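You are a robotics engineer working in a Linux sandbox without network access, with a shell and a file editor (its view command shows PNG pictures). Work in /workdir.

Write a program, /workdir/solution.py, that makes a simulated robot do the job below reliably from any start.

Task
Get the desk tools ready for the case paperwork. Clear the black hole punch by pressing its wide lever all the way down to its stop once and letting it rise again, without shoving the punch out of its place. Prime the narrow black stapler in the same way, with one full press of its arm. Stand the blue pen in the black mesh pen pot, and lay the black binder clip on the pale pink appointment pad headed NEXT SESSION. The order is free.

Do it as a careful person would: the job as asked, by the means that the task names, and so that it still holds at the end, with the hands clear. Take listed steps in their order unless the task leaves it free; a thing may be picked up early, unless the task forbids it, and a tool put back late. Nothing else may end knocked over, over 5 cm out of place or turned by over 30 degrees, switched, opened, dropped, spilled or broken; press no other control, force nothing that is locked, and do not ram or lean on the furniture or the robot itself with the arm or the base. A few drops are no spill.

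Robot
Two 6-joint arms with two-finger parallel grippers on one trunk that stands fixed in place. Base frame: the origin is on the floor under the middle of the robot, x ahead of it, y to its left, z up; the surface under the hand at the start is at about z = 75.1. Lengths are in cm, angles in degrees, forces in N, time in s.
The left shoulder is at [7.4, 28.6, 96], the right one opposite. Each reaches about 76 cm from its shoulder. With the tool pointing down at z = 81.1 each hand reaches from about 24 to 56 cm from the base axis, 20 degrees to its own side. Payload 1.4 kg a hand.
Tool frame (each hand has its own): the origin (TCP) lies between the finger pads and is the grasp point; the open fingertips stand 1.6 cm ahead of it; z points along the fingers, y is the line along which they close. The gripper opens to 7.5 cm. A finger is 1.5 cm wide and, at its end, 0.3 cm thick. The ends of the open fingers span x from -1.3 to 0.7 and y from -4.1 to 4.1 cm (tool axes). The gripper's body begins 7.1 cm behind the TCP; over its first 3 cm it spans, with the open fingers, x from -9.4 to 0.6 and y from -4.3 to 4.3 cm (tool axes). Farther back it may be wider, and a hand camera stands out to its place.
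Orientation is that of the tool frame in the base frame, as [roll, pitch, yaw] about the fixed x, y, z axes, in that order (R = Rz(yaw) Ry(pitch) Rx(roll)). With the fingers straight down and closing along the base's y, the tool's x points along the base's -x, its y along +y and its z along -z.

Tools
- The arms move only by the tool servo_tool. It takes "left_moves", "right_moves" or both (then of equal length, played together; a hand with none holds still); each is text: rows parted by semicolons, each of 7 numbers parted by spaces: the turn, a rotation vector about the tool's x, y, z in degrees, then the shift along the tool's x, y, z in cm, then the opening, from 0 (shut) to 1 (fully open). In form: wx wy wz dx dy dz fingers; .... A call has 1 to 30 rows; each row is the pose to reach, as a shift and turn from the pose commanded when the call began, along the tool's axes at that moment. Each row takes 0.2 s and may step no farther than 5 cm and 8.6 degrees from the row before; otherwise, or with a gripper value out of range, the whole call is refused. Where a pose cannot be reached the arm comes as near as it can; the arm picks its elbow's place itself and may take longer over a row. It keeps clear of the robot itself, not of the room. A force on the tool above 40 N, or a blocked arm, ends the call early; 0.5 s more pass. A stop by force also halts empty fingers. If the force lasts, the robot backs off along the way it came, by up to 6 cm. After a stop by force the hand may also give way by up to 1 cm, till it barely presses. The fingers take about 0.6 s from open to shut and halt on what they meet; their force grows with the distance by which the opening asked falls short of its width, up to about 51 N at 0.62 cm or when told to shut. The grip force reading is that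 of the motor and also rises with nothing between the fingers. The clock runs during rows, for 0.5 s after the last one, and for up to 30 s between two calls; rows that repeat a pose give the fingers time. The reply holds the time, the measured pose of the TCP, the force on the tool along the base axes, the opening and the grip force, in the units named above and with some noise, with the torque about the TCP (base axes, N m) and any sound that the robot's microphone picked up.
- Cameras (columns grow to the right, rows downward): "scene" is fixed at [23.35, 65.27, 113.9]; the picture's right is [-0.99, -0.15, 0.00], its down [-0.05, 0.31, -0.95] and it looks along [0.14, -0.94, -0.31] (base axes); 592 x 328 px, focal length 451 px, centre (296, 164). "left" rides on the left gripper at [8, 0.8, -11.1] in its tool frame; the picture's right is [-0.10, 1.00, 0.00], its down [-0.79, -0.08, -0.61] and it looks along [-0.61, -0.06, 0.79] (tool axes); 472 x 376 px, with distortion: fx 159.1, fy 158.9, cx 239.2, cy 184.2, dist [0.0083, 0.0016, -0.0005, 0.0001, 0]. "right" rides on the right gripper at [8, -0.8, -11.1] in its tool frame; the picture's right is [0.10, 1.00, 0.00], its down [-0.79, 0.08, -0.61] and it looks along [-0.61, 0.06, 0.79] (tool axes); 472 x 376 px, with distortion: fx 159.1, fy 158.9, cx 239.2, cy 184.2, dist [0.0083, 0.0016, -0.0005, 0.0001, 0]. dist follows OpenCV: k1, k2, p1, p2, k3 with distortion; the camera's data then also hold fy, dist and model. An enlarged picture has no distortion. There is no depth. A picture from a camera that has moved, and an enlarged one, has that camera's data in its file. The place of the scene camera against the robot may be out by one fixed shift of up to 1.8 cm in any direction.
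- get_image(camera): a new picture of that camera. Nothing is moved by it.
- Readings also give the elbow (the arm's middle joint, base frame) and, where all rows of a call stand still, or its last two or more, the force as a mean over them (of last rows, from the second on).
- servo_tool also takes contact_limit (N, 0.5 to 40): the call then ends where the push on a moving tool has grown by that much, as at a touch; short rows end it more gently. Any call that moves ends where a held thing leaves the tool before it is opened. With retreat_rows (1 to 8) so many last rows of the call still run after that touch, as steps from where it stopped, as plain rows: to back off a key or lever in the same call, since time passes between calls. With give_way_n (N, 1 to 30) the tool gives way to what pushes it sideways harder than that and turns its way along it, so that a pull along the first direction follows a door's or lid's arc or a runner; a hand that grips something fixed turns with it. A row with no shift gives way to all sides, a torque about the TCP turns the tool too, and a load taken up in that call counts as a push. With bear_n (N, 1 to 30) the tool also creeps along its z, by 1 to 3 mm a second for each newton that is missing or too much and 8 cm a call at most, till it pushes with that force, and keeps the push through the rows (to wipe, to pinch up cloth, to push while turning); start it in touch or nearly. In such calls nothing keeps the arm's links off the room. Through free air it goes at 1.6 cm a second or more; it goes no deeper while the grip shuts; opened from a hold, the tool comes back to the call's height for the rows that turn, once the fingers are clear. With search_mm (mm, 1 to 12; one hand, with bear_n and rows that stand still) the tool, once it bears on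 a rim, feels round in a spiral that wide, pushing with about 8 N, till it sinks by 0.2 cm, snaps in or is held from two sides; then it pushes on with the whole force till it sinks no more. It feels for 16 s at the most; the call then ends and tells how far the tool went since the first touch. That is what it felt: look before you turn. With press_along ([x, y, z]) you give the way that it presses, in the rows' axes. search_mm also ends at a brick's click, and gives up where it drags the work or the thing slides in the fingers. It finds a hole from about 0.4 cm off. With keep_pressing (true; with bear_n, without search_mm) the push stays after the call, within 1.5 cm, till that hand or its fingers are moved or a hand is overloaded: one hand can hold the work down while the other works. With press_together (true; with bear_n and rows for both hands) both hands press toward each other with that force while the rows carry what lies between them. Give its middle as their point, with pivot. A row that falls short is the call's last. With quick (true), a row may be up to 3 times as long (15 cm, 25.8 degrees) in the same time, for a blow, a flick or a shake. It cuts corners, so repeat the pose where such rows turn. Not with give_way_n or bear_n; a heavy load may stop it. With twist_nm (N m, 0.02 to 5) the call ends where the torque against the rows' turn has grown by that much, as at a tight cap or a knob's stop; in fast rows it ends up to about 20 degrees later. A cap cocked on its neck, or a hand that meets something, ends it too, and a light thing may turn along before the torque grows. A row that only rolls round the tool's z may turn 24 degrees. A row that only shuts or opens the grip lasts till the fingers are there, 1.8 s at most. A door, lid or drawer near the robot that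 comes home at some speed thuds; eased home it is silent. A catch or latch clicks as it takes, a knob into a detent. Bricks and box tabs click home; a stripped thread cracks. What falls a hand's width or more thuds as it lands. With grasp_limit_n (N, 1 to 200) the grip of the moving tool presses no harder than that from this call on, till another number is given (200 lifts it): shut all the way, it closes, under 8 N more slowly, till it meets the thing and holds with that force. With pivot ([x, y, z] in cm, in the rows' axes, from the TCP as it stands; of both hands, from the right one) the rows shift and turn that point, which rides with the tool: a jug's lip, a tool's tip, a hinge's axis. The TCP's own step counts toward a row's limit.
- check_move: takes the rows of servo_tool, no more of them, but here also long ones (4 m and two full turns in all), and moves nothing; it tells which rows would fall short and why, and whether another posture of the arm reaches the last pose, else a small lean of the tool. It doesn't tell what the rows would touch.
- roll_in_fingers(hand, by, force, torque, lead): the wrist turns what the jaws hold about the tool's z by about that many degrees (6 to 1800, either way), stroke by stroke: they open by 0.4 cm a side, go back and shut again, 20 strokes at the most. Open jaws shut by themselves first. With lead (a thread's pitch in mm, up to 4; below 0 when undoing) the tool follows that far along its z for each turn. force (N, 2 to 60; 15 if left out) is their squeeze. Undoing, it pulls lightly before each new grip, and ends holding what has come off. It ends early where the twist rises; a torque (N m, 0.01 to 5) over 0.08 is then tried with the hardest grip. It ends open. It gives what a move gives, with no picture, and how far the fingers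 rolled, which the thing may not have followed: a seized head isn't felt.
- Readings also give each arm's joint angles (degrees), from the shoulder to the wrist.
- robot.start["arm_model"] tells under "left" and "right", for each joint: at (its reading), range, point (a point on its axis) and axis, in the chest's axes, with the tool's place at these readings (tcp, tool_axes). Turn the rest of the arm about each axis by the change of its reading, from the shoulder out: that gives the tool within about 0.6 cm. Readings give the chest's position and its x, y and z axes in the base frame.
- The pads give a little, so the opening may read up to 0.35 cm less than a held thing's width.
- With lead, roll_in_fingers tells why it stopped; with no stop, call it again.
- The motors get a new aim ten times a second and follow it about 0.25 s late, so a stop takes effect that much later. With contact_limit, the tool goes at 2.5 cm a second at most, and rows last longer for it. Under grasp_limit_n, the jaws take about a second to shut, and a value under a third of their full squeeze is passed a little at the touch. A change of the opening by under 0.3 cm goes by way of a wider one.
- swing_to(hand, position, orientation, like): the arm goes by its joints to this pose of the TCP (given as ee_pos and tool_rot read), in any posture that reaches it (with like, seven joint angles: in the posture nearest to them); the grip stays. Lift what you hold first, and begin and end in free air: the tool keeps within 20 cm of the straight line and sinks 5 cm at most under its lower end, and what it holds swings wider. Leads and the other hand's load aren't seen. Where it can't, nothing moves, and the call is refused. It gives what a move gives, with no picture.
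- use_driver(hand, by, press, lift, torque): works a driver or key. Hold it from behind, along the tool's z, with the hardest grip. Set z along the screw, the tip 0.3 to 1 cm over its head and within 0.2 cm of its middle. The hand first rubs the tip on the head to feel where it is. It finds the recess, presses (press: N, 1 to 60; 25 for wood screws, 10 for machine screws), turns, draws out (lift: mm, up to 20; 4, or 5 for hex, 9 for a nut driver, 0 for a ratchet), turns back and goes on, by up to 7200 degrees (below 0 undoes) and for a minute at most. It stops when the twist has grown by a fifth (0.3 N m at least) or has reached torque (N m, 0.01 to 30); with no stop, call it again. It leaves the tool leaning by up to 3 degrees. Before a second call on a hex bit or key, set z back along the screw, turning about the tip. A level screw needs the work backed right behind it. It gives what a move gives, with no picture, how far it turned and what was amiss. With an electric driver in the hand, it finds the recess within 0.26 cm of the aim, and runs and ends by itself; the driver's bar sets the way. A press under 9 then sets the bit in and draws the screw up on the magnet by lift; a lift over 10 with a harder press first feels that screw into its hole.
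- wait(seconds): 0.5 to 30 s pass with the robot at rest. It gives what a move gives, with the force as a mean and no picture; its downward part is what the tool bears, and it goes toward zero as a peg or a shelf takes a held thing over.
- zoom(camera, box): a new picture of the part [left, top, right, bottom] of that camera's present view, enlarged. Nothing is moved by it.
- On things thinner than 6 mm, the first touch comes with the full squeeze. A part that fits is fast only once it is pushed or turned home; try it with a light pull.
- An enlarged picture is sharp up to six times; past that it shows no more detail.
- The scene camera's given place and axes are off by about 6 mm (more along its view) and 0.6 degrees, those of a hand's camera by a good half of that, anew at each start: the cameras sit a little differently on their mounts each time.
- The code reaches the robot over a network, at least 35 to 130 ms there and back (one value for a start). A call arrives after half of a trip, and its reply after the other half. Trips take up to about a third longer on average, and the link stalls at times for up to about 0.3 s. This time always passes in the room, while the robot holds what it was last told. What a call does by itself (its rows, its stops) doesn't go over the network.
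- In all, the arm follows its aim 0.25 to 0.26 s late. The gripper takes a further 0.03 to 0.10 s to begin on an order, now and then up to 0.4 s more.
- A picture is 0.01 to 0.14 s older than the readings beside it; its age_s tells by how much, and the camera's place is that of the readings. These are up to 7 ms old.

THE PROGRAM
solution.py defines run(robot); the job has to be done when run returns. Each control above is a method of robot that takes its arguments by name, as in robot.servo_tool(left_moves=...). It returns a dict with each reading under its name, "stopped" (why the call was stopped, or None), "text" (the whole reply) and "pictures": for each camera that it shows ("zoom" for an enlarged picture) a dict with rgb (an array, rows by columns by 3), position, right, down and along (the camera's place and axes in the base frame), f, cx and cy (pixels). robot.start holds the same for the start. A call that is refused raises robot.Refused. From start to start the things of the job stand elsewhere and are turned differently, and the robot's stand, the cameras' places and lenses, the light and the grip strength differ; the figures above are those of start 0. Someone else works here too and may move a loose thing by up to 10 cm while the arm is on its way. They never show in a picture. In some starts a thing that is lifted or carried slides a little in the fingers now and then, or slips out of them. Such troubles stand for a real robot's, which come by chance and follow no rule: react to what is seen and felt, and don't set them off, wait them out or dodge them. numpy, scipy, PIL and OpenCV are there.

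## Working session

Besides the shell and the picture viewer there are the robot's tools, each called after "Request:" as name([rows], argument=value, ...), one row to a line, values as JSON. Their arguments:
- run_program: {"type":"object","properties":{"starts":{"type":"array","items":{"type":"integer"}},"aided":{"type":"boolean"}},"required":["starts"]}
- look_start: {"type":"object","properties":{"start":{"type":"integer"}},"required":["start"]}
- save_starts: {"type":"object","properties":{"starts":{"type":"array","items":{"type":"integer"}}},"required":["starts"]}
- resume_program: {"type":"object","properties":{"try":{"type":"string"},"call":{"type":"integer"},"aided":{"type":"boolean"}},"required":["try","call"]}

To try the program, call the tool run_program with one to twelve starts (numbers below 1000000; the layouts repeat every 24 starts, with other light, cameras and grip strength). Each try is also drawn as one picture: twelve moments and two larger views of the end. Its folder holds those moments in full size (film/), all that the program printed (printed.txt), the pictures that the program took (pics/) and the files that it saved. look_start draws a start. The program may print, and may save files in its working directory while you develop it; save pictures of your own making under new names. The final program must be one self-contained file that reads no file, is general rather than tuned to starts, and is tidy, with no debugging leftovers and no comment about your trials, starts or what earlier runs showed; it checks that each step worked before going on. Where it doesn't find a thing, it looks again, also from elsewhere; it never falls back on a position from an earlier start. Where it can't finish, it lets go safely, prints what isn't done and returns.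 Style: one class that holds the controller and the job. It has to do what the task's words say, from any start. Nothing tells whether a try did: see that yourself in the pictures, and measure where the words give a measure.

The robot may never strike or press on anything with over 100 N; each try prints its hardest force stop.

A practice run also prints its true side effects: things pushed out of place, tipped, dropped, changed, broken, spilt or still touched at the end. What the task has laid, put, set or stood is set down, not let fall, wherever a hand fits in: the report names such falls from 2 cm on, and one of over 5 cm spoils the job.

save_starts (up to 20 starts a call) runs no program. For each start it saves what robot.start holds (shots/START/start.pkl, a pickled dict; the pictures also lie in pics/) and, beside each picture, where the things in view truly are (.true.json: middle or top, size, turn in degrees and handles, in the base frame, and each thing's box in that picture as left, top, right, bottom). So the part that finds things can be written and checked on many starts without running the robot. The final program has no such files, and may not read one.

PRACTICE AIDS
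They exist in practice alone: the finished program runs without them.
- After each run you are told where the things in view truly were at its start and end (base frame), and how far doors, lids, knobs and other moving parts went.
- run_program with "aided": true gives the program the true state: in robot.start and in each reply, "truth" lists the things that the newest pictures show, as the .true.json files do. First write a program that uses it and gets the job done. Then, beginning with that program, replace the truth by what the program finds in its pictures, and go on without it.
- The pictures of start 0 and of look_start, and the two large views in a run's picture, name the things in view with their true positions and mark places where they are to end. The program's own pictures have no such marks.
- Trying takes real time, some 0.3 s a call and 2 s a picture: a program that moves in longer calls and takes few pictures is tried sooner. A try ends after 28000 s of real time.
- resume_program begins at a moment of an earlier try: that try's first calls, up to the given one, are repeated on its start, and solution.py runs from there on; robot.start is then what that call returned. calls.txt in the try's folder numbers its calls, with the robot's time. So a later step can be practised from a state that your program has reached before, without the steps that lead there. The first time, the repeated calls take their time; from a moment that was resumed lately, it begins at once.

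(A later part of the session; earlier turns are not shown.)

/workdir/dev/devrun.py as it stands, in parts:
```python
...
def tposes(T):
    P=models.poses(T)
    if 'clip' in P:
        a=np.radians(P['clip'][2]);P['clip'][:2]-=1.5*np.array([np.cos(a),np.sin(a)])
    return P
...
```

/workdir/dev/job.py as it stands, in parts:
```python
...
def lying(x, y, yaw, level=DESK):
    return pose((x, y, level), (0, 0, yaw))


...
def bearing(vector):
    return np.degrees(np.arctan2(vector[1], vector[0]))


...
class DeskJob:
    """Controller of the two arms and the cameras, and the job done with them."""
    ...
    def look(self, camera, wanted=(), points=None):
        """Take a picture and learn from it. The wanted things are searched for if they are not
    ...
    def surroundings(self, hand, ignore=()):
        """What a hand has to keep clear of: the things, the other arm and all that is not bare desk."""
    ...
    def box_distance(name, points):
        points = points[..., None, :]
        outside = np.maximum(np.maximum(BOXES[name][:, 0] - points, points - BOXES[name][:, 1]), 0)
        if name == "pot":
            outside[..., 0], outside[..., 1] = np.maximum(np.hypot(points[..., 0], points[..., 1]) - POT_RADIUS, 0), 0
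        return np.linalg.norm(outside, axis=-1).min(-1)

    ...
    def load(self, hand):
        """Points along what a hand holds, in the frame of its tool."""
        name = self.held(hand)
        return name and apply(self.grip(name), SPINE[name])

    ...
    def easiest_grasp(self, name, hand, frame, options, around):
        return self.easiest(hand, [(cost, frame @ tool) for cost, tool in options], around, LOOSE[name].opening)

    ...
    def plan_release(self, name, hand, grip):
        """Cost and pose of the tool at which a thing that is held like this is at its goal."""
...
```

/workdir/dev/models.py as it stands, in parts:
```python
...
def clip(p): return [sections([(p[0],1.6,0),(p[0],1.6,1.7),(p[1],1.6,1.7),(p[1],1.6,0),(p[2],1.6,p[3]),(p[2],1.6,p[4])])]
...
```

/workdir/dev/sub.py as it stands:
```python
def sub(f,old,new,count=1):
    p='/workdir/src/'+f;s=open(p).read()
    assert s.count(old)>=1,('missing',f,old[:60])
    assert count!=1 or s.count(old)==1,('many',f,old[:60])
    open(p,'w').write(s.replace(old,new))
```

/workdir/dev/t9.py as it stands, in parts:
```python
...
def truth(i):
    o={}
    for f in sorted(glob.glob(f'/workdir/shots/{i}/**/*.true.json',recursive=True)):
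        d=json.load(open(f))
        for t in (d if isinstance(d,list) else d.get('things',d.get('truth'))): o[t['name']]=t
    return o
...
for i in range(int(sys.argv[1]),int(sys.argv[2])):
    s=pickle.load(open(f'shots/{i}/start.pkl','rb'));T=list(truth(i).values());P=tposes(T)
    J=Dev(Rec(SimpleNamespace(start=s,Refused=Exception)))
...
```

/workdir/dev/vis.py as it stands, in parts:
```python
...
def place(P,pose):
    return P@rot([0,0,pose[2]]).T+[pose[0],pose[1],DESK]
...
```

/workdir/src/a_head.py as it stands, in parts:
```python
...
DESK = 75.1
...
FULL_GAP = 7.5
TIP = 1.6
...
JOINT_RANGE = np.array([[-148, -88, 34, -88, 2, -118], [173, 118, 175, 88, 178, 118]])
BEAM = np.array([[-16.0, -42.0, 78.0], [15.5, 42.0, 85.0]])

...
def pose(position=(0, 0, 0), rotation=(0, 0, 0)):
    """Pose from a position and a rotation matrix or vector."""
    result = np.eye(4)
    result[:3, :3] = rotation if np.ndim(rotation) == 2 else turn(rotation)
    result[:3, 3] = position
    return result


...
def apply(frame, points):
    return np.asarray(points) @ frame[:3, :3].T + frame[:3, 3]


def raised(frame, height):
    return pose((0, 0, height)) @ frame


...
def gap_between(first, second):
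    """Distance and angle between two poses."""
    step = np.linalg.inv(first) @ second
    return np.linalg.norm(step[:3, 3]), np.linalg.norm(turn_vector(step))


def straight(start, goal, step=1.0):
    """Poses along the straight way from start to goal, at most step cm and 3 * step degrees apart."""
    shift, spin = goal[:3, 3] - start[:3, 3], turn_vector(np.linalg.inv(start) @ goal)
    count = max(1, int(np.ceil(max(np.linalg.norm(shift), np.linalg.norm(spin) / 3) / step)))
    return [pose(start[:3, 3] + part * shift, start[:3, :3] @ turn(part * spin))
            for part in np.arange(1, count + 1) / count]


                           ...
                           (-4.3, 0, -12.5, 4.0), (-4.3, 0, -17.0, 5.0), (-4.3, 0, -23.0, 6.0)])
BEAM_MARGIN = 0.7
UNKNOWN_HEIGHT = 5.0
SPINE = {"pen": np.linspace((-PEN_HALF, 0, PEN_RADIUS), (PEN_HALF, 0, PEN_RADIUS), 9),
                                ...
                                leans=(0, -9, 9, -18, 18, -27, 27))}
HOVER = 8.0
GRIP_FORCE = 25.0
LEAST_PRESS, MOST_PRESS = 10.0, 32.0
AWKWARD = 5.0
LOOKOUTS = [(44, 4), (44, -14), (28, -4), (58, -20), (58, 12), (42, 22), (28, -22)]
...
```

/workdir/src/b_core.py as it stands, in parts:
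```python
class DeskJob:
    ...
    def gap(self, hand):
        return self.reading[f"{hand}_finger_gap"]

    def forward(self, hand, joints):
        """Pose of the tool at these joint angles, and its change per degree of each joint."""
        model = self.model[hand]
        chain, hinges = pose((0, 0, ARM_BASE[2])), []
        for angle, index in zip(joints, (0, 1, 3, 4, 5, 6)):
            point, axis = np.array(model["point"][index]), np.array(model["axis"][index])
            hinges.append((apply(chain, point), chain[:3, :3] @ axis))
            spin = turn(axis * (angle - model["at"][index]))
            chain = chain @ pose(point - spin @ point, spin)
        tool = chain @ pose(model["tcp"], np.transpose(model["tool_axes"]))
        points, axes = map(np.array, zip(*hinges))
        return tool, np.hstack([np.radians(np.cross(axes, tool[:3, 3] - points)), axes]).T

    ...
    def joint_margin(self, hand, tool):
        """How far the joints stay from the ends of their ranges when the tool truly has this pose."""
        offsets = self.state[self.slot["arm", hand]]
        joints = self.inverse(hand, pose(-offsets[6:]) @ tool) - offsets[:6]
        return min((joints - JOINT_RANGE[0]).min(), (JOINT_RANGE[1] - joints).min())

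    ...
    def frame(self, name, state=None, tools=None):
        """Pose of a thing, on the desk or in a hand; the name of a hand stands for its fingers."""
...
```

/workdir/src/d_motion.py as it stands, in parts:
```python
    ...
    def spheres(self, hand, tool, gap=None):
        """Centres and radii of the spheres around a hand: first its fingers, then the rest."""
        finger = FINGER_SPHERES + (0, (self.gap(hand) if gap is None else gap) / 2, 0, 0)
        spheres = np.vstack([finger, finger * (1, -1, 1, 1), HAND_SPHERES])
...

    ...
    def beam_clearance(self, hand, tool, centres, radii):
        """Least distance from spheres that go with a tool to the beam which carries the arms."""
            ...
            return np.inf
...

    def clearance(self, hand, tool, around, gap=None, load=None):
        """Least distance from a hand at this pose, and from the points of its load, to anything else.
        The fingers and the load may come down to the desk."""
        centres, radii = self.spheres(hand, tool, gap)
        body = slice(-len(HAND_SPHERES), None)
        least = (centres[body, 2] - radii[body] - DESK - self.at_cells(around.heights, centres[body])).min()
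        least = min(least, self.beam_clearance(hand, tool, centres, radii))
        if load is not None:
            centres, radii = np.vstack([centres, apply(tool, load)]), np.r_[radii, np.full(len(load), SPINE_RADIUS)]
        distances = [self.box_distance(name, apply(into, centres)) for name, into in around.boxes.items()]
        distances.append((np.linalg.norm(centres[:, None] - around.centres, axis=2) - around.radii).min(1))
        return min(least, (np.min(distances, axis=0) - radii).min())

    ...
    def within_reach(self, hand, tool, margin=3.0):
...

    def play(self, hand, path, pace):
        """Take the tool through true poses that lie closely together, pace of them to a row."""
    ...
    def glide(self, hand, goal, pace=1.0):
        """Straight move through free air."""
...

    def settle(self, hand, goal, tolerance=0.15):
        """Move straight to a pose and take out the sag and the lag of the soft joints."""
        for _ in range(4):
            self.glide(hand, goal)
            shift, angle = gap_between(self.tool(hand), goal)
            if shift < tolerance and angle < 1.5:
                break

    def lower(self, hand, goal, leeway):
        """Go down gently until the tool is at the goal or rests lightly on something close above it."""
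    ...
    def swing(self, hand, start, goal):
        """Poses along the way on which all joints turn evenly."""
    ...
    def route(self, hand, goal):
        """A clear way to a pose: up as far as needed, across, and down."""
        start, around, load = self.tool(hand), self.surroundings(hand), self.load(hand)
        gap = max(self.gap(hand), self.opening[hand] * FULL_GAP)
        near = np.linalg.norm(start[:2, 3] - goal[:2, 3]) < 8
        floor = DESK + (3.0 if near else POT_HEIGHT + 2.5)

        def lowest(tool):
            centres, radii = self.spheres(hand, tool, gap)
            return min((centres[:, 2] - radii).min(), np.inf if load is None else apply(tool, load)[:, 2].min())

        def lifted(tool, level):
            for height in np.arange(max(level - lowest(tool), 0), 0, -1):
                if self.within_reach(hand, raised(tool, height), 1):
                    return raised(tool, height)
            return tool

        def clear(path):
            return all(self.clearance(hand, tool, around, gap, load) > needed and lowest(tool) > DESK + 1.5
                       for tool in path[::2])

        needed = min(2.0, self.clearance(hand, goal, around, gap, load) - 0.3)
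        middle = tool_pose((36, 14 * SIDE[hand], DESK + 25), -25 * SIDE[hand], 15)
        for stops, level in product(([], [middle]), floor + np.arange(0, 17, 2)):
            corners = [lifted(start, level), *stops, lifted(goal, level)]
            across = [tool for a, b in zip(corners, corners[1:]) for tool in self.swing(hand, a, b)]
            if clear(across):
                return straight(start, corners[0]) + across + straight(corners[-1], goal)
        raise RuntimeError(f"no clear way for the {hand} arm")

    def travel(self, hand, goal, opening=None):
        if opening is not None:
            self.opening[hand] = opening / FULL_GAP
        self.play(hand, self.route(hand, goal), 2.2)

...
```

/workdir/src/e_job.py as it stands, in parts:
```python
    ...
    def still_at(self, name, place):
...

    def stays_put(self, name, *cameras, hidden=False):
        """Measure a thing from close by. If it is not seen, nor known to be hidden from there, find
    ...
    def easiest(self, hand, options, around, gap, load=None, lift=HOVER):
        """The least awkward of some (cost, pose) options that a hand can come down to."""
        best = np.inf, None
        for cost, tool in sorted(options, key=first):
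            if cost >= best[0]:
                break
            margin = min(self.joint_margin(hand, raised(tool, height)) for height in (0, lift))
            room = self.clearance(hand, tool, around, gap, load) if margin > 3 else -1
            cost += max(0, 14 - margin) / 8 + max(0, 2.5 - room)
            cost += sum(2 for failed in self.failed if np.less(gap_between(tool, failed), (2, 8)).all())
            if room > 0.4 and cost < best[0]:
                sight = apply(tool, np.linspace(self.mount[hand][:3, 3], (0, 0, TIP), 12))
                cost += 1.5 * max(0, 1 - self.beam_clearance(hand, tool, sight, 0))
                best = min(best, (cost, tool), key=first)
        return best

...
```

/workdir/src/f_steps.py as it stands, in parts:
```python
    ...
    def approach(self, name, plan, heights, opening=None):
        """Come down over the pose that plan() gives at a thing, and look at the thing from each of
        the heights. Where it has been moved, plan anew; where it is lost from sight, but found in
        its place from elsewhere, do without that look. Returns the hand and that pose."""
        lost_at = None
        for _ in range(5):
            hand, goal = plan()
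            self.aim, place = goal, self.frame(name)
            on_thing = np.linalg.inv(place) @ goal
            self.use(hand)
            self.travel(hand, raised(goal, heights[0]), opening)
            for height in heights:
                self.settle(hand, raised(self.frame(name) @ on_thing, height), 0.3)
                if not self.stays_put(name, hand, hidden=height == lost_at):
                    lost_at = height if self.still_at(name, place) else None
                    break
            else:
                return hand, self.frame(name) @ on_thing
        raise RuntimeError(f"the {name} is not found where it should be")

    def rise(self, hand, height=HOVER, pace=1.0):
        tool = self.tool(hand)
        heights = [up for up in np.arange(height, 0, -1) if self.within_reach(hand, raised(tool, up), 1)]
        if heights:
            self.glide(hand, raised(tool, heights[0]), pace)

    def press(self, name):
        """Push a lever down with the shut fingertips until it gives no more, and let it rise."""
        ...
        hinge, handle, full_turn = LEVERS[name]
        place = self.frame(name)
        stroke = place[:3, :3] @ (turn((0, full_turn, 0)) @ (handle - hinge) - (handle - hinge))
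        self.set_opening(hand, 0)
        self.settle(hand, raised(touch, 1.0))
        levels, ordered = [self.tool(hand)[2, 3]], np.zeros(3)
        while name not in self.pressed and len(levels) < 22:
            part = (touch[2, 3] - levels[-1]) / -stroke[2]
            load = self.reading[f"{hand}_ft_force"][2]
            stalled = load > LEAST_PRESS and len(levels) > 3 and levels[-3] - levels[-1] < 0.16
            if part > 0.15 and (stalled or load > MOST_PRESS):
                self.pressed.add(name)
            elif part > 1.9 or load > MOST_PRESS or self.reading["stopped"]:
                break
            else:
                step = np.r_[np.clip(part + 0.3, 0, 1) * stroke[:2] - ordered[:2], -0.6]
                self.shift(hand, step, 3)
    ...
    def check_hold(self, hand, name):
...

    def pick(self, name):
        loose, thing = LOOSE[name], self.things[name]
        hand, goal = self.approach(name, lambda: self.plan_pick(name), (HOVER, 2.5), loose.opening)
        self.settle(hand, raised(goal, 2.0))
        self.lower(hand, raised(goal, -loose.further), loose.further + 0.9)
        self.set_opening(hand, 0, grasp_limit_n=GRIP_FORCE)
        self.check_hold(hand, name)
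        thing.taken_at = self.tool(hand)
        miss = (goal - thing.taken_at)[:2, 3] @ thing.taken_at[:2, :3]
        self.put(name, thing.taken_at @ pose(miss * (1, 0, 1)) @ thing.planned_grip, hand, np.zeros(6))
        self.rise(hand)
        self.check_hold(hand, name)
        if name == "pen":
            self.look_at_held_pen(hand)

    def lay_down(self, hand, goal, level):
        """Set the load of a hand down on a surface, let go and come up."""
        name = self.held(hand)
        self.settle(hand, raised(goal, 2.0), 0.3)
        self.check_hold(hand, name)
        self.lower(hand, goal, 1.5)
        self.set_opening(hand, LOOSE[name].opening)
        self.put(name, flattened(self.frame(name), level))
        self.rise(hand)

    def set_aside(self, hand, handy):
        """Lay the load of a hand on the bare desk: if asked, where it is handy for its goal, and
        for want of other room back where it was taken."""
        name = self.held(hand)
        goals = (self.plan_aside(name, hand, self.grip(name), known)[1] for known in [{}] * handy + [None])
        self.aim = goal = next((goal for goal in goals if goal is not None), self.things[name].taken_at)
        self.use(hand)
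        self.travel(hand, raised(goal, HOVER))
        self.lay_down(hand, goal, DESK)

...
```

View /workdir/view/a.png

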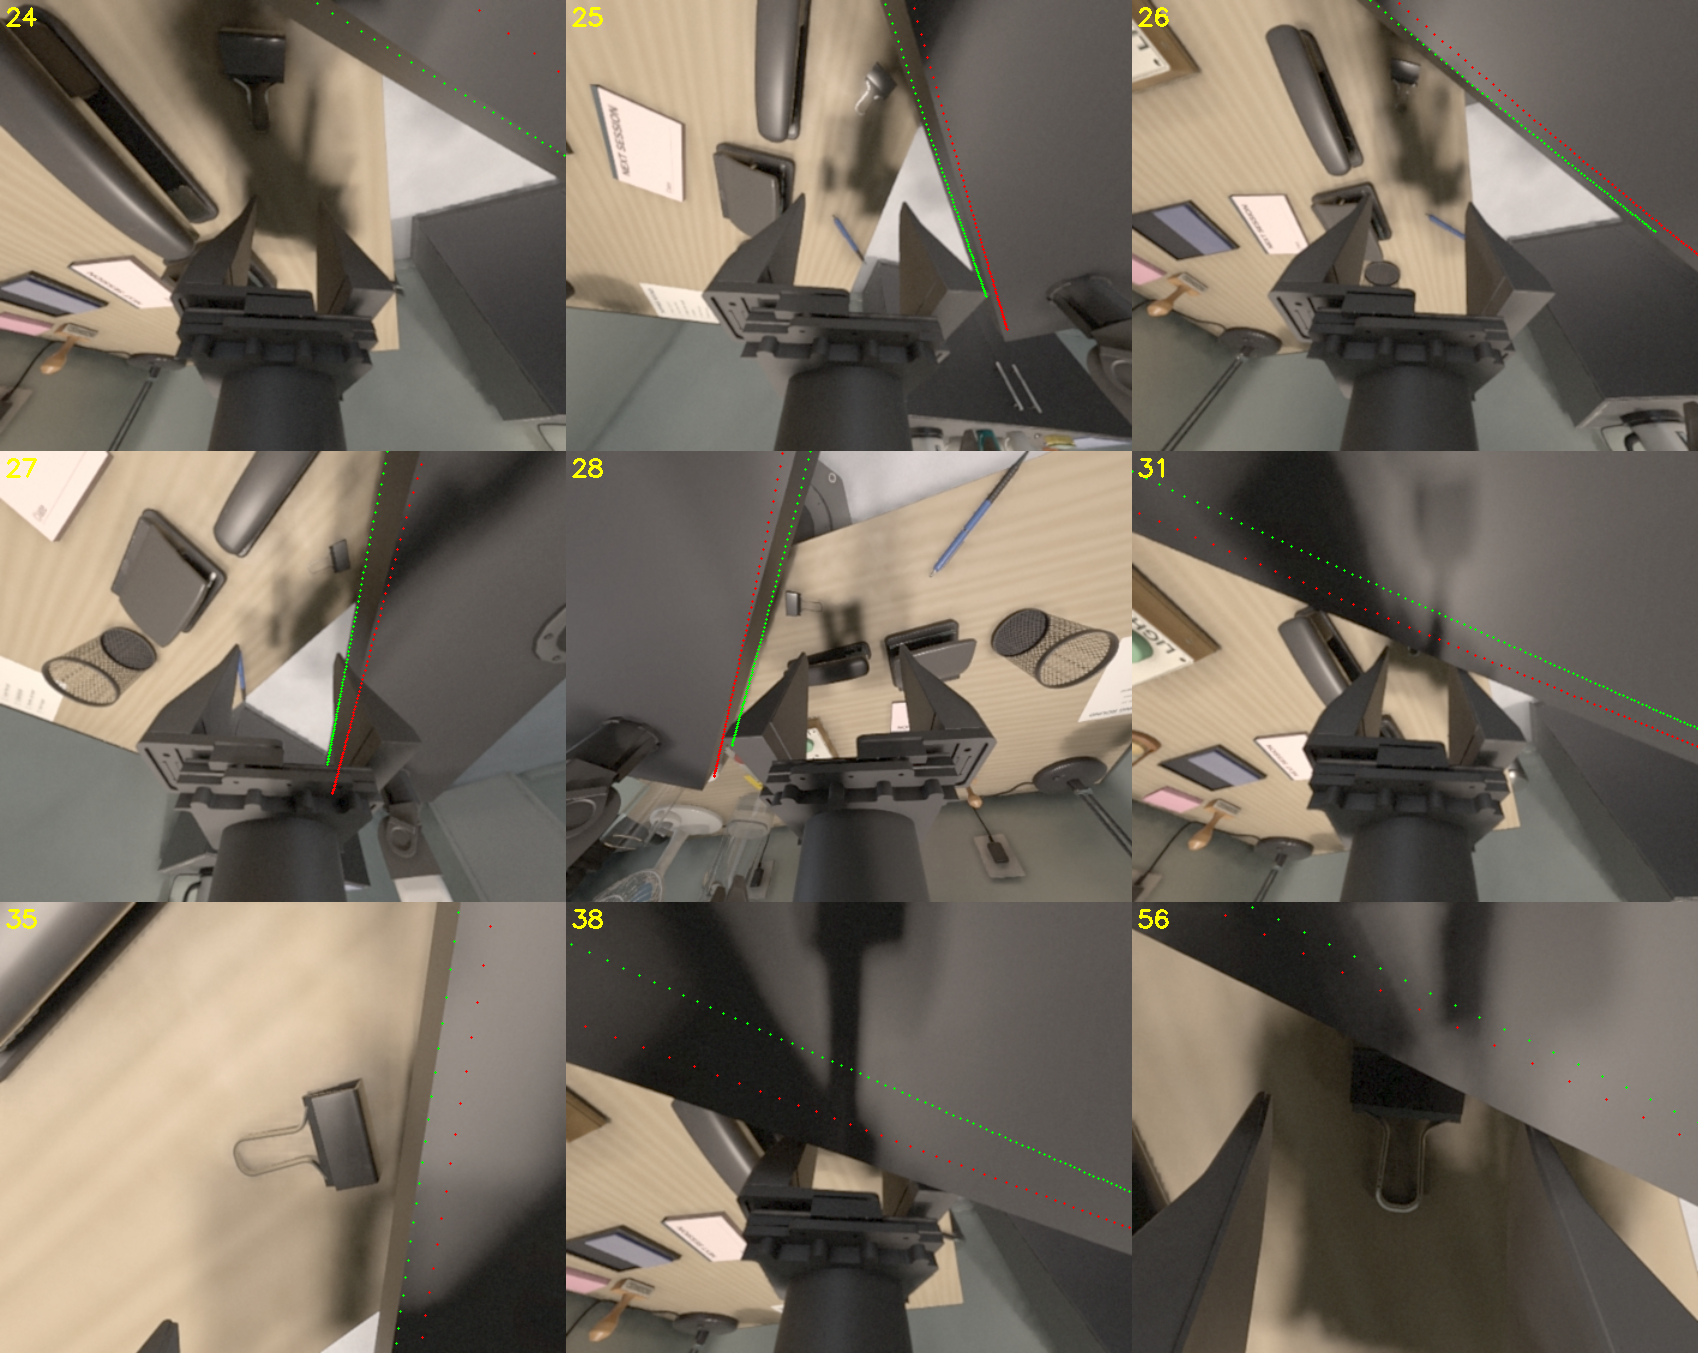

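```bash
cd /workdir/dev; cat > t33.py <<'E'
import pickle,sys,numpy as np,cv2
from job import *
from scipy.optimize import least_squares
V={v[0]:v for v in pickle.load(open('/tmp/views_017_start128.pkl','rb'))}
org={24:(0,0),25:(566,0),26:(1132,0),27:(0,451),28:(566,451),31:(1132,451),35:(0,902),38:(566,902),56:(1132,902)}
top={35:[(459,905),(394,1350)],38:[(568,1063),(1128,1254)],56:[(1134,931),(1695,1204)],31:[(1134,534),(1528,691)],24:[(338,2),(563,124)],27:[(418,455),(372,645)],25:[(903,2),(950,160)]}
bot={35:[(438,905),(380,1310)],24:[(283,2),(553,177)],27:[(378,455),(356,603)],25:[(876,2),(918,125)],28:[(818,455),(790,548)]}
for E in (top,bot):
    R=[]
    for i,ps in E.items():
        _,c,rgb,cam,f,lens,cen,P,rp=V[i];off=np.r_[np.mean([a-b for a,b in P.values()],0),0]
        for p in ps:
            q=((np.array(p)-org[i])/1.2-0.5-cen)/f;q=q/(1+lens[0]*q@q) if np.isscalar(lens[0]) and 0 else q/(1+lens[0]*(q@q))
            d=cam[:3,:3]@np.r_[q,1];o=cam[:3,3]-off;R.append((o[[0,2]],d[[0,2]]/np.linalg.norm(d[[0,2]])))
    r=least_squares(lambda p:[np.cross(np.r_[p-o,0],np.r_[d,0])[2] for o,d in R],[16,82]);print(r.x.round(2),r.fun.round(2))
E
python3 t33.py; python3 - <<'E'
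import pickle
s,L=pickle.load(open('/workdir/runs/017_start128/log.pkl','rb'))
print({k:v for k,v in s.items() if k not in('pictures','truth','arm_model')}.keys())
print(s['text'][:1500])
E
```

```text
[16.26 86.04] [ 0.06  0.09 -0.09  0.24 -0.03  0.04 -0.16 -0.15  0.13 -0.08  0.09 -0.23
  0.01  0.09]
[16.33 78.94] [-0.16  0.03 -0.29  0.26  0.26 -0.22  0.01  0.21  0.04 -0.15]
dict_keys(['stopped', 'text', 'clock', 'left_ee_pos', 'left_tool_rot', 'left_ft_force', 'left_ft_torque', 'left_finger_gap', 'left_grip_force', 'left_joint angles', 'left_elbow', 'right_ee_pos', 'right_tool_rot', 'right_ft_force', 'right_ft_torque', 'right_finger_gap', 'right_grip_force', 'right_joint angles', 'right_elbow', 'chest position', 'chest axes'])
clock: 0.0
left_ee_pos: [29.65, 15.23, 98.46]
left_tool_rot: [-179.5, 0.2, 179.9]
left_ft_force: [0.6, 0.4, 0.2]
left_ft_torque: [-0.02, -0.02, 0.02]
left_finger_gap: 7.5
left_grip_force: 0.1
left_joint angles: [27.6, 9.4, 0.0, 93.3, 76.9, 89.7, 27.5]
left_elbow: [11.61, 27.1, 122.0]
right_ee_pos: [30.18, -14.02, 98.4]
right_tool_rot: [-179.7, -0.3, -179.8]
right_ft_force: [-1.3, -0.5, 1.0]
right_ft_torque: [0.05, -0.02, 0.01]
right_finger_gap: 7.5
right_grip_force: 0.0
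right_joint angles: [29.3, 12.4, 0.0, 89.9, 78.0, 90.1, 29.1]
right_elbow: [12.68, -26.18, 121.79]
chest position: [-0.01, -0.01, 95.99]
chest axes: [[1.0, 0.0002, 0.0], [-0.0002, 1.0, 0.0], [0.0, 0.0, 1.0]]
```

```bash
cd /workdir/dev; cat > t34.py <<'E'
import pickle,glob,numpy as np
rows=[]
for f in sorted(glob.glob('../runs/01[5-7]*/log.pkl')):
    s,L=pickle.load(open(f,'rb'));prev={}
    for i,(n,k,r) in enumerate(L):
        if n!='servo_tool': continue
        h='left' if 'left_moves' in k else 'right';F=np.array(r[h+'_ft_force']);gap=r[h+'_finger_gap'];nr=len(k[h+'_moves'].split(';'))
        if gap>0.3 and '128' not in f: rows.append((np.linalg.norm(F),F[2],r[h+'_ee_pos'][2],r[h+'_joint angles'][3],gap,nr,f.split('/')[2],i+1,F))
rows.sort(key=lambda r:-r[0])
print(len(rows))
for r in rows[:25]: print(*[round(x,1) if isinstance(x,float) else x for x in r])
print(np.percentile([r[0] for r in rows],[50,90,99]),np.percentile([r[1] for r in rows],[1,50,90,99,100]))
E
python3 t34.py
```

```text
1822
14.8 -2.6 89.4 45.5 4.8 30 015_start112 92 [ -7.2 -12.7  -2.6]
14.4 13.7 77.2 128.5 2.7 5 016_start104 118 [-3.8  2.5 13.7]
13.3 -2.5 85.8 50.4 3.1 2 017_start132 120 [-12.   -5.2  -2.5]
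13.1 1.7 79.3 59.7 2.8 2 015_start108 164 [-11.    6.9   1.7]
12.9 2.4 79.5 56.2 3.1 5 015_start99 89 [-12.3  -3.1   2.4]
12.4 2.9 101.5 62.7 1.1 30 016_start109 148 [11.3 -4.3  2.9]
11.8 10.8 77.2 128.6 2.7 8 016_start104 117 [-4.3  1.8 10.8]
11.3 -1.0 85.8 53.1 3.1 5 017_start122 79 [-11.2  -1.3  -1. ]
11.2 -2.3 99.4 80.3 0.8 2 015_start103 129 [-10.4   3.3  -2.3]
11.1 -1.7 89.7 49.1 4.8 30 016_start116 87 [-7.6 -7.9 -1.7]
11.0 9.0 77.2 77.7 2.8 5 015_start110 133 [-3.3 -5.4  9. ]
10.9 2.8 100.7 63.1 1.1 5 017_start133 143 [10.1 -3.   2.8]
10.8 4.5 76.7 55.1 2.8 3 015_start114 149 [-9.8  1.1  4.5]
10.8 -2.9 93.1 38.5 7.5 26 016_start100 148 [-9.6 -4.1 -2.9]
10.7 10.6 77.1 128.3 4.8 5 017_start122 74 [-0.6 -1.5 10.6]
10.7 -0.4 87.2 50.7 3.1 30 015_start112 106 [10.5  1.8 -0.4]
10.6 2.3 81.2 49.8 4.8 5 017_start124 89 [-7.3 -7.3  2.3]
10.3 -0.2 84.6 71.5 4.8 2 016_start109 68 [-8.7  5.6 -0.2]
10.3 -0.4 86.5 55.8 2.8 30 016_start115 93 [-8.9  5.2 -0.4]
10.2 7.3 77.5 74.9 2.8 5 015_start99 106 [-6.3  3.4  7.3]
10.2 5.9 76.7 55.3 2.8 5 015_start114 148 [-8.2  1.1  5.9]
10.2 1.3 101.3 52.3 0.8 2 017_start124 145 [7.7 6.5 1.3]
10.1 0.7 102.7 44.5 0.8 29 017_start124 136 [8.  6.2 0.7]
10.1 -1.6 100.0 62.2 1.1 2 017_start133 145 [-9.4  3.3 -1.6]
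10.1 1.6 85.5 50.2 2.8 2 017_start122 95 [3.8 9.2 1.6]
[ 2.94108823  6.34617882 10.29640349] [-2.879  1.     2.5    6.2   13.7  ]
```

```bash
cd /workdir/dev; cp -r ../src /tmp/src_017; python3 - <<'E'
from sub import sub
sub('a_head.py','BEAM = np.array([[-16.0, -42.0, 78.0], [15.5, 42.0, 85.0]])','BEAM = np.array([[-16.2, -42.0, 78.9], [16.2, 42.0, 86.0]])')
sub('a_head.py','BEAM_MARGIN = 0.7\n','BEAM_MARGIN, BEAM_BERTH = 0.5, 5.0\n')
sub('a_head.py','HOVER = 8.0\n','HOVER, LIFT_OFF = 8.0, 1.5\n')
sub('a_head.py','LEAST_PRESS, MOST_PRESS = 10.0, 32.0\n','LEAST_PRESS, MOST_PRESS, STRAY_PRESS = 10.0, 32.0, 12.0\n')
sub('d_motion.py','''    def clearance(self, hand, tool, around, gap=None, load=None):''','''    def beam_hides(self, hand, tool, point):
        """How badly the beam is in the way when a hand's camera looks at a point: 0 for not at all."""
        sight = np.linspace(apply(tool, self.mount[hand][:3, 3]), point, 12)
        return max(0, 1 - self.beam_clearance(hand, tool, sight, 0))

    def above(self, hand, tool, height):
        """A pose over another. Beside the beam, which overhangs the desk, it also lies farther out."""
        centres, radii = self.spheres(hand, tool, FULL_GAP)
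        nearest = (centres[:, 0] - radii)[centres[:, 2] - radii < BEAM[1, 2]].min(initial=np.inf)
        out = np.clip(BEAM[1, 0] + BEAM_BERTH - nearest, 0, BEAM_BERTH)
        return pose((out * np.clip((height - LIFT_OFF) / (HOVER - LIFT_OFF), 0, 1), 0, height)) @ tool

    def ascent(self, hand, tool, height, step=1.0):
        """Poses along the way up from a pose."""
        count = int(np.ceil(height / step))
        return [self.above(hand, tool, height * (index + 1) / count) for index in range(count)]

    def headroom(self, hand, tool, height):
        """How far a tool can rise, up to a height."""
        return next((up for up in np.arange(height, 0, -1) if self.within_reach(hand, self.above(hand, tool, up), 1)), 0)

    def clearance(self, hand, tool, around, gap=None, load=None):''')
sub('d_motion.py','''            shift, angle = gap_between(self.tool(hand), goal)
            if shift < tolerance and angle < 1.5:
                break
''','''            if self.push(hand) > STRAY_PRESS and self.tool(hand)[2, 3] > goal[2, 3] + 0.3:
                raise RuntimeError(f"the {hand} hand rests on something")
            shift, angle = gap_between(self.tool(hand), goal)
            if shift < tolerance and angle < 1.5:
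                break
''')
sub('b_core.py','''    def forward(self, hand, joints):''','''    def push(self, hand):
        """Force with which a tool presses down."""
        return self.reading[f"{hand}_ft_force"][2]

    def forward(self, hand, joints):''')
sub('f_steps.py','load = self.reading[f"{hand}_ft_force"][2]','load = self.push(hand)')
sub('d_motion.py','''        def lifted(tool, level):
            for height in np.arange(max(level - lowest(tool), 0), 0, -1):
                if self.within_reach(hand, raised(tool, height), 1):
                    return raised(tool, height)
            return tool

''','')
sub('d_motion.py','''            corners = [lifted(start, level), *stops, lifted(goal, level)]
            across = [tool for a, b in zip(corners, corners[1:]) for tool in self.swing(hand, a, b)]
            if clear(across):
                return straight(start, corners[0]) + across + straight(corners[-1], goal)
''','''            up, down = ([end] + self.ascent(hand, end, self.headroom(hand, end, level - lowest(end))) for end in (start, goal))
            corners = [up[-1], *stops, down[-1]]
            across = [tool for a, b in zip(corners, corners[1:]) for tool in self.swing(hand, a, b)]
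            if clear(across):
                return up[1:] + across + down[-2::-1]
''')
sub('d_motion.py','''    def travel(self, hand, goal, opening=None):
        if opening is not None:
''','''    def rise(self, hand, height=HOVER):
        tool = self.tool(hand)
        height = self.headroom(hand, tool, height)
        if height:
            self.play(hand, self.ascent(hand, tool, height), 1.0)

    def travel(self, hand, goal, opening=None):
        """Take a hand along a clear way; its fingers change their opening only well above the desk."""
        if opening is not None:
            if opening > self.gap(hand) + 0.5 and self.tool(hand)[2, 3] < DESK + HOVER:
                self.rise(hand)
''')
sub('f_steps.py','''    def rise(self, hand, height=HOVER, pace=1.0):
        tool = self.tool(hand)
        heights = [up for up in np.arange(height, 0, -1) if self.within_reach(hand, raised(tool, up), 1)]
        if heights:
            self.glide(hand, raised(tool, heights[0]), pace)

''','')
sub('e_job.py','''            margin = min(self.joint_margin(hand, raised(tool, height)) for height in (0, lift))
            room = self.clearance(hand, tool, around, gap, load) if margin > 3 else -1
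''','''            top = self.above(hand, tool, lift)
            margin = min(self.joint_margin(hand, end) for end in (tool, top))
            way = [tool] + (self.ascent(hand, tool, HOVER, LIFT_OFF) if top[0, 3] > tool[0, 3] else [])
            room = min(self.clearance(hand, stop, around, gap, load) for stop in way) if margin > 3 else -1
''')
sub('e_job.py','''                sight = apply(tool, np.linspace(self.mount[hand][:3, 3], (0, 0, TIP), 12))
                cost += 1.5 * max(0, 1 - self.beam_clearance(hand, tool, sight, 0))
''','''                cost += 1.5 * self.beam_hides(hand, tool, apply(tool, (0, 0, TIP)))
''')
sub('f_steps.py','''        the heights. Where it has been moved, plan anew; where it is lost from sight, but found in
        its place from elsewhere, do without that look. Returns the hand and that pose."""
        lost_at = None
        for _ in range(5):''','''        the heights. Where it has been moved, plan anew; where the beam hides it, or it is lost from
        sight but found in its place from elsewhere, do without that look. Returns the hand and pose."""
        lost_at = set()
        for _ in range(5):''')
sub('f_steps.py','''            self.travel(hand, raised(goal, heights[0]), opening)
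            for height in heights:
                self.settle(hand, raised(self.frame(name) @ on_thing, height), 0.3)
                if not self.stays_put(name, hand, hidden=height == lost_at):
                    lost_at = height if self.still_at(name, place) else None
                    break
''','''            self.travel(hand, self.above(hand, goal, heights[0]), opening)
            for height in heights:
                self.settle(hand, self.above(hand, self.frame(name) @ on_thing, height), 0.3)
                hidden = height in lost_at or self.beam_hides(hand, self.tool(hand), place[:3, 3]) > 0.7
                if not self.stays_put(name, hand, hidden=hidden):
                    lost_at = lost_at | {height} if self.still_at(name, place) else set()
                    break
''')
sub('f_steps.py','''        self.settle(hand, raised(goal, 2.0))
        self.lower(hand, raised(goal, -loose.further)''','''        self.settle(hand, self.above(hand, goal, 2.0))
        self.lower(hand, raised(goal, -loose.further)''')
sub('f_steps.py','''        self.settle(hand, raised(goal, 2.0), 0.3)
        self.check_hold(hand, name)
        self.lower(hand, goal, 1.5)''','''        self.settle(hand, self.above(hand, goal, 2.0), 0.3)
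        self.check_hold(hand, name)
        self.lower(hand, goal, 1.5)''')
sub('f_steps.py','''        self.travel(hand, raised(goal, HOVER))
        self.lay_down''','''        self.travel(hand, self.above(hand, goal, HOVER))
        self.lay_down''')
E
bash build.sh; time bash plans.sh
```

```text
0 right | clip right h42 p-10 l6 0.9s | release 2.3 h10 p10 | pen left h37 p0 l-9 0.4s | release 1.9 h-31 p75
1 right | clip right h33 p-0 l0 1.2s | release 0.0 h0 p-0 | pen left h-138 p-10 l9 0.4s | release 1.2 h-25 p65
2 right | clip right h-50 p-5 l-6 0.8s | release 0.9 h13 p5 | pen right h-268 p5 l-9 0.4s | release 2.2 h36 p80
3 right | clip right h5 p25 l0 0.7s | release 2.1 h16 p45 | pen left h-133 p-15 l0 0.2s | release 0.8 h-25 p60
4 right | clip right h42 p30 l0 1.1s | release 0.4 h20 p40 | pen right h-231 p-9 l-27 0.4s | release 1.7 h36 p70
5 right | clip right h12 p5 l0 0.9s | release 0.0 h6 p5 | pen left h9 p10 l-9 0.2s | release 3.1 h-21 p85
6 right | clip right h-246 p25 l-6 1.0s | release 1.8 h22 p45 | pen left h-257 p-10 l0 0.4s | release 1.2 h-17 p65
7 right | clip right h62 p30 l0 1.2s | release 0.1 h19 p35 | pen left h84 p-5 l-9 0.4s | release 2.0 h-19 p70
8 right | clip left h-163 p15 l0 3.7s STAGE | pen left h86 p-10 l0 0.4s | release 1.6 h-26 p65
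9 right | clip right h-268 p20 l0 0.7s | release 2.5 h22 p40 | pen left h30 p18 l-27 2.6s STAGE
10 right | clip right h50 p-0 l-12 0.6s | release 0.0 h1 p-0 | pen left h45 p-20 l0 0.5s | release 0.5 h-31 p60
11 right | clip right h14 p25 l0 0.8s | release 0.4 h19 p35 | pen left h0 p10 l0 0.1s | release 3.1 h-24 p85
12 right | clip right h-226 p10 l0 0.4s | release 0.1 h21 p15 | pen right h-191 p-10 l-9 0.2s | release 2.7 h37 p75
13 right | clip left h-32 p-0 l0 17.5s STAGE | pen left h-116 p-20 l9 0.3s | release 0.5 h-18 p60
14 right | clip right h-250 p20 l0 0.6s | release 0.4 h17 p30 | pen right h-209 p-0 l0 0.6s | release 1.9 h42 p75
15 left | clip left h-32 p25 l0 1.8s STAGE | pen left h-119 p-20 l0 0.2s | release 0.5 h-19 p60
16 right | clip right h50 p-15 l0 5.0s STAGE | pen left h-268 p-10 l0 0.4s | release 1.6 h-30 p65
17 right | clip right h59 p-5 l6 0.8s | release 0.1 h16 p-0 | pen left h-133 p-20 l0 0.3s | release 0.5 h-15 p60
18 right | clip right h18 p-10 l0 0.7s | release 1.0 h15 p5 | pen left h60 p-5 l-9 0.3s | release 2.0 h-29 p70
19 right | clip right h-226 p10 l0 0.8s | release 0.9 h12 p20 | pen left h42 p-20 l-9 0.5s | release 1.0 h-37 p60
20 right | clip right h36 p15 l0 1.0s | release 0.1 h14 p20 | pen left h28 p-5 l-9 0.2s | release 1.5 h-24 p70
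21 right | clip right h57 p30 l0 1.2s | release 0.1 h15 p35 | pen left h84 p-0 l-18 0.3s | release 2.4 h-23 p75
22 right | clip right h-256 p5 l0 0.4s | release 0.0 h0 p5 | pen left h25 p-0 l-9 0.3s | release 2.4 h-29 p75
23 right | clip right h40 p15 l0 0.9s | release 0.1 h12 p20 | pen left h46 p-5 l-9 0.2s | release 1.5 h-32 p70
real	0m38.043s
user	0m57.282s
sys	0m2.300s
```

```bash
cd /workdir/dev; cat > t35.py <<'E'
# cost breakdown of clip grasps: layout [x y yaw]
import sys
sys.argv,A=sys.argv[:1]+['0','0'],sys.argv[1:]
exec(open('t9.py').read())
def setup(i,over={}):
    s=pickle.load(open(f'shots/{i}/start.pkl','rb'));T=list(truth(i).values());P=tposes(T);P.update(over)
    J=DeskJob(SimpleNamespace(start=s,Refused=Exception))
    for n in P: J.put(n,lying(*P[n]))
    c=J.cells[...,:2]-P['punch'][:2];u=c@np.array([-.707,.707])
    J.bare[:]=np.where(u<19,1,-1)
    for n in P: J.bare[J.box_distance(n,apply(np.linalg.inv(J.frame(n)),J.cells+(0,0,.5)))<1]=-1
    return J,P
if A:
    J,P=setup(int(A[0]),{'clip':np.array(A[1:4],float)} if len(A)>3 else {});print(P['clip'])
    fr=J.frame('clip');known={}
    for h in SIDE:
        ar=J.surroundings(h,('clip',OTHER[h]))
        for idx,(grip,opts) in enumerate(J.final_grasps['clip']):
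            c,t=J.easiest_grasp('clip',h,fr,opts,ar)
            if t is not None:
                cen,rad=J.spheres(h,t,4.8)
                print(h,idx,'cost %.1f pitch %.0f lean %.0f head %.0f'%(c,np.degrees(np.arcsin(-t[2,0])),np.degrees(np.arcsin(t[2,1])),bearing(t[:3,1])-90),'room %.1f beam %.1f'%(J.clearance(h,t,ar,4.8),J.beam_clearance(h,t,cen,rad)),'way',[round(J.clearance(h,s,ar,4.8),1) for s in J.ascent(h,t,8,1.5)],'out %.1f'%(J.above(h,t,8)[0,3]-t[0,3]),'hide %.1f'%J.beam_hides(h,t,apply(t,(0,0,TIP))),'rel %.1f'%J.plan_release('clip',h,grip)[0])
E
python3 t35.py 8; python3 t35.py 16;  python3 t35.py 8 18.2 -5.2 20; python3 t35.py 0
```

```text
[25.77 -0.34 17.  ]
left 16 cost 4.5 pitch 10 lean -12 head -163 room 0.5 beam 0.5 way [np.float64(0.6), np.float64(1.5), np.float64(1.7), np.float64(2.0), np.float64(2.3), np.float64(2.0)] out 4.3 hide 0.0 rel 8.4
left 17 cost 3.1 pitch 15 lean 0 head -163 room 0.7 beam 0.7 way [np.float64(0.8), np.float64(2.0), np.float64(2.3), np.float64(2.5), np.float64(2.4), np.float64(2.3)] out 4.2 hide 0.0 rel 7.0
left 18 cost 3.1 pitch 20 lean 0 head -163 room 1.2 beam 1.5 way [np.float64(1.7), np.float64(2.2), np.float64(2.4), np.float64(2.6), np.float64(2.6), np.float64(3.0)] out 3.4 hide 0.0 rel 5.8
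[21.64 -3.65 50.  ]
left 0 cost 1.1 pitch -10 lean 6 head 50 room 2.0 beam 2.0 way [np.float64(2.0), np.float64(2.6), np.float64(3.4), np.float64(4.2), np.float64(5.1), np.float64(5.9)] out 3.5 hide 0.0 rel inf
left 1 cost 2.0 pitch -5 lean 6 head 50 room 1.3 beam 1.3 way [np.float64(1.6), np.float64(2.3), np.float64(3.2), np.float64(4.1), np.float64(5.1), np.float64(6.1)] out 3.9 hide 0.0 rel inf
left 2 cost 4.1 pitch -0 lean 12 head 50 room 0.8 beam 0.8 way [np.float64(1.8), np.float64(2.5), np.float64(3.3), np.float64(4.2), np.float64(5.1), np.float64(6.0)] out 3.7 hide 0.0 rel inf
left 20 cost 4.5 pitch 29 lean -12 head -130 room 1.0 beam 1.0 way [np.float64(1.1), np.float64(2.3), np.float64(3.4), np.float64(4.7), np.float64(5.8), np.float64(6.4)] out 4.5 hide 0.0 rel inf
right 0 cost 1.1 pitch -10 lean 6 head 50 room 2.0 beam 2.0 way [np.float64(2.0), np.float64(2.6), np.float64(3.4), np.float64(4.2), np.float64(5.1), np.float64(5.9)] out 3.5 hide 0.0 rel inf
right 1 cost 1.4 pitch -5 lean 0 head 50 room 1.1 beam 1.1 way [np.float64(1.1), np.float64(1.9), np.float64(2.8), np.float64(3.9), np.float64(5.1), np.float64(6.3)] out 4.4 hide 0.0 rel inf
right 2 cost 2.2 pitch -0 lean 0 head 50 room 0.4 beam 0.4 way [np.float64(0.7), np.float64(1.6), np.float64(2.6), np.float64(3.8), np.float64(5.1), np.float64(6.4)] out 4.8 hide 0.1 rel 4.8
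[18.2 -5.2 20. ]
[ 19.91  -6.5  222.  ]
left 10 cost 5.7 pitch 39 lean -12 head -138 room 0.6 beam 0.6 way [np.float64(1.0), np.float64(1.8), np.float64(3.1), np.float64(4.1), np.float64(4.9), np.float64(5.2)] out 4.8 hide 0.0 rel 5.1
left 11 cost 4.7 pitch 45 lean -6 head -138 room 0.5 beam 0.5 way [np.float64(0.8), np.float64(1.8), np.float64(2.9), np.float64(4.1), np.float64(5.1), np.float64(5.3)] out 4.9 hide 0.0 rel 4.5
left 12 cost 2.8 pitch -10 lean 6 head 42 room 1.0 beam 1.0 way [np.float64(1.0), np.float64(1.8), np.float64(2.7), np.float64(3.7), np.float64(4.6), np.float64(5.5)] out 4.4 hide 0.4 rel inf
left 13 cost 4.3 pitch -5 lean 6 head 42 room 0.6 beam 0.6 way [np.float64(0.6), np.float64(1.4), np.float64(2.5), np.float64(3.6), np.float64(4.7), np.float64(5.7)] out 4.8 hide 1.2 rel inf
right 12 cost 2.1 pitch -10 lean 6 head 42 room 1.0 beam 1.0 way [np.float64(1.0), np.float64(1.8), np.float64(2.7), np.float64(3.7), np.float64(4.6), np.float64(5.5)] out 4.4 hide 0.0 rel 2.3
right 13 cost 3.4 pitch -5 lean 6 head 42 room 0.6 beam 0.6 way [np.float64(0.6), np.float64(1.4), np.float64(2.5), np.float64(3.6), np.float64(4.7), np.float64(5.7)] out 4.8 hide 0.6 rel 1.4
```

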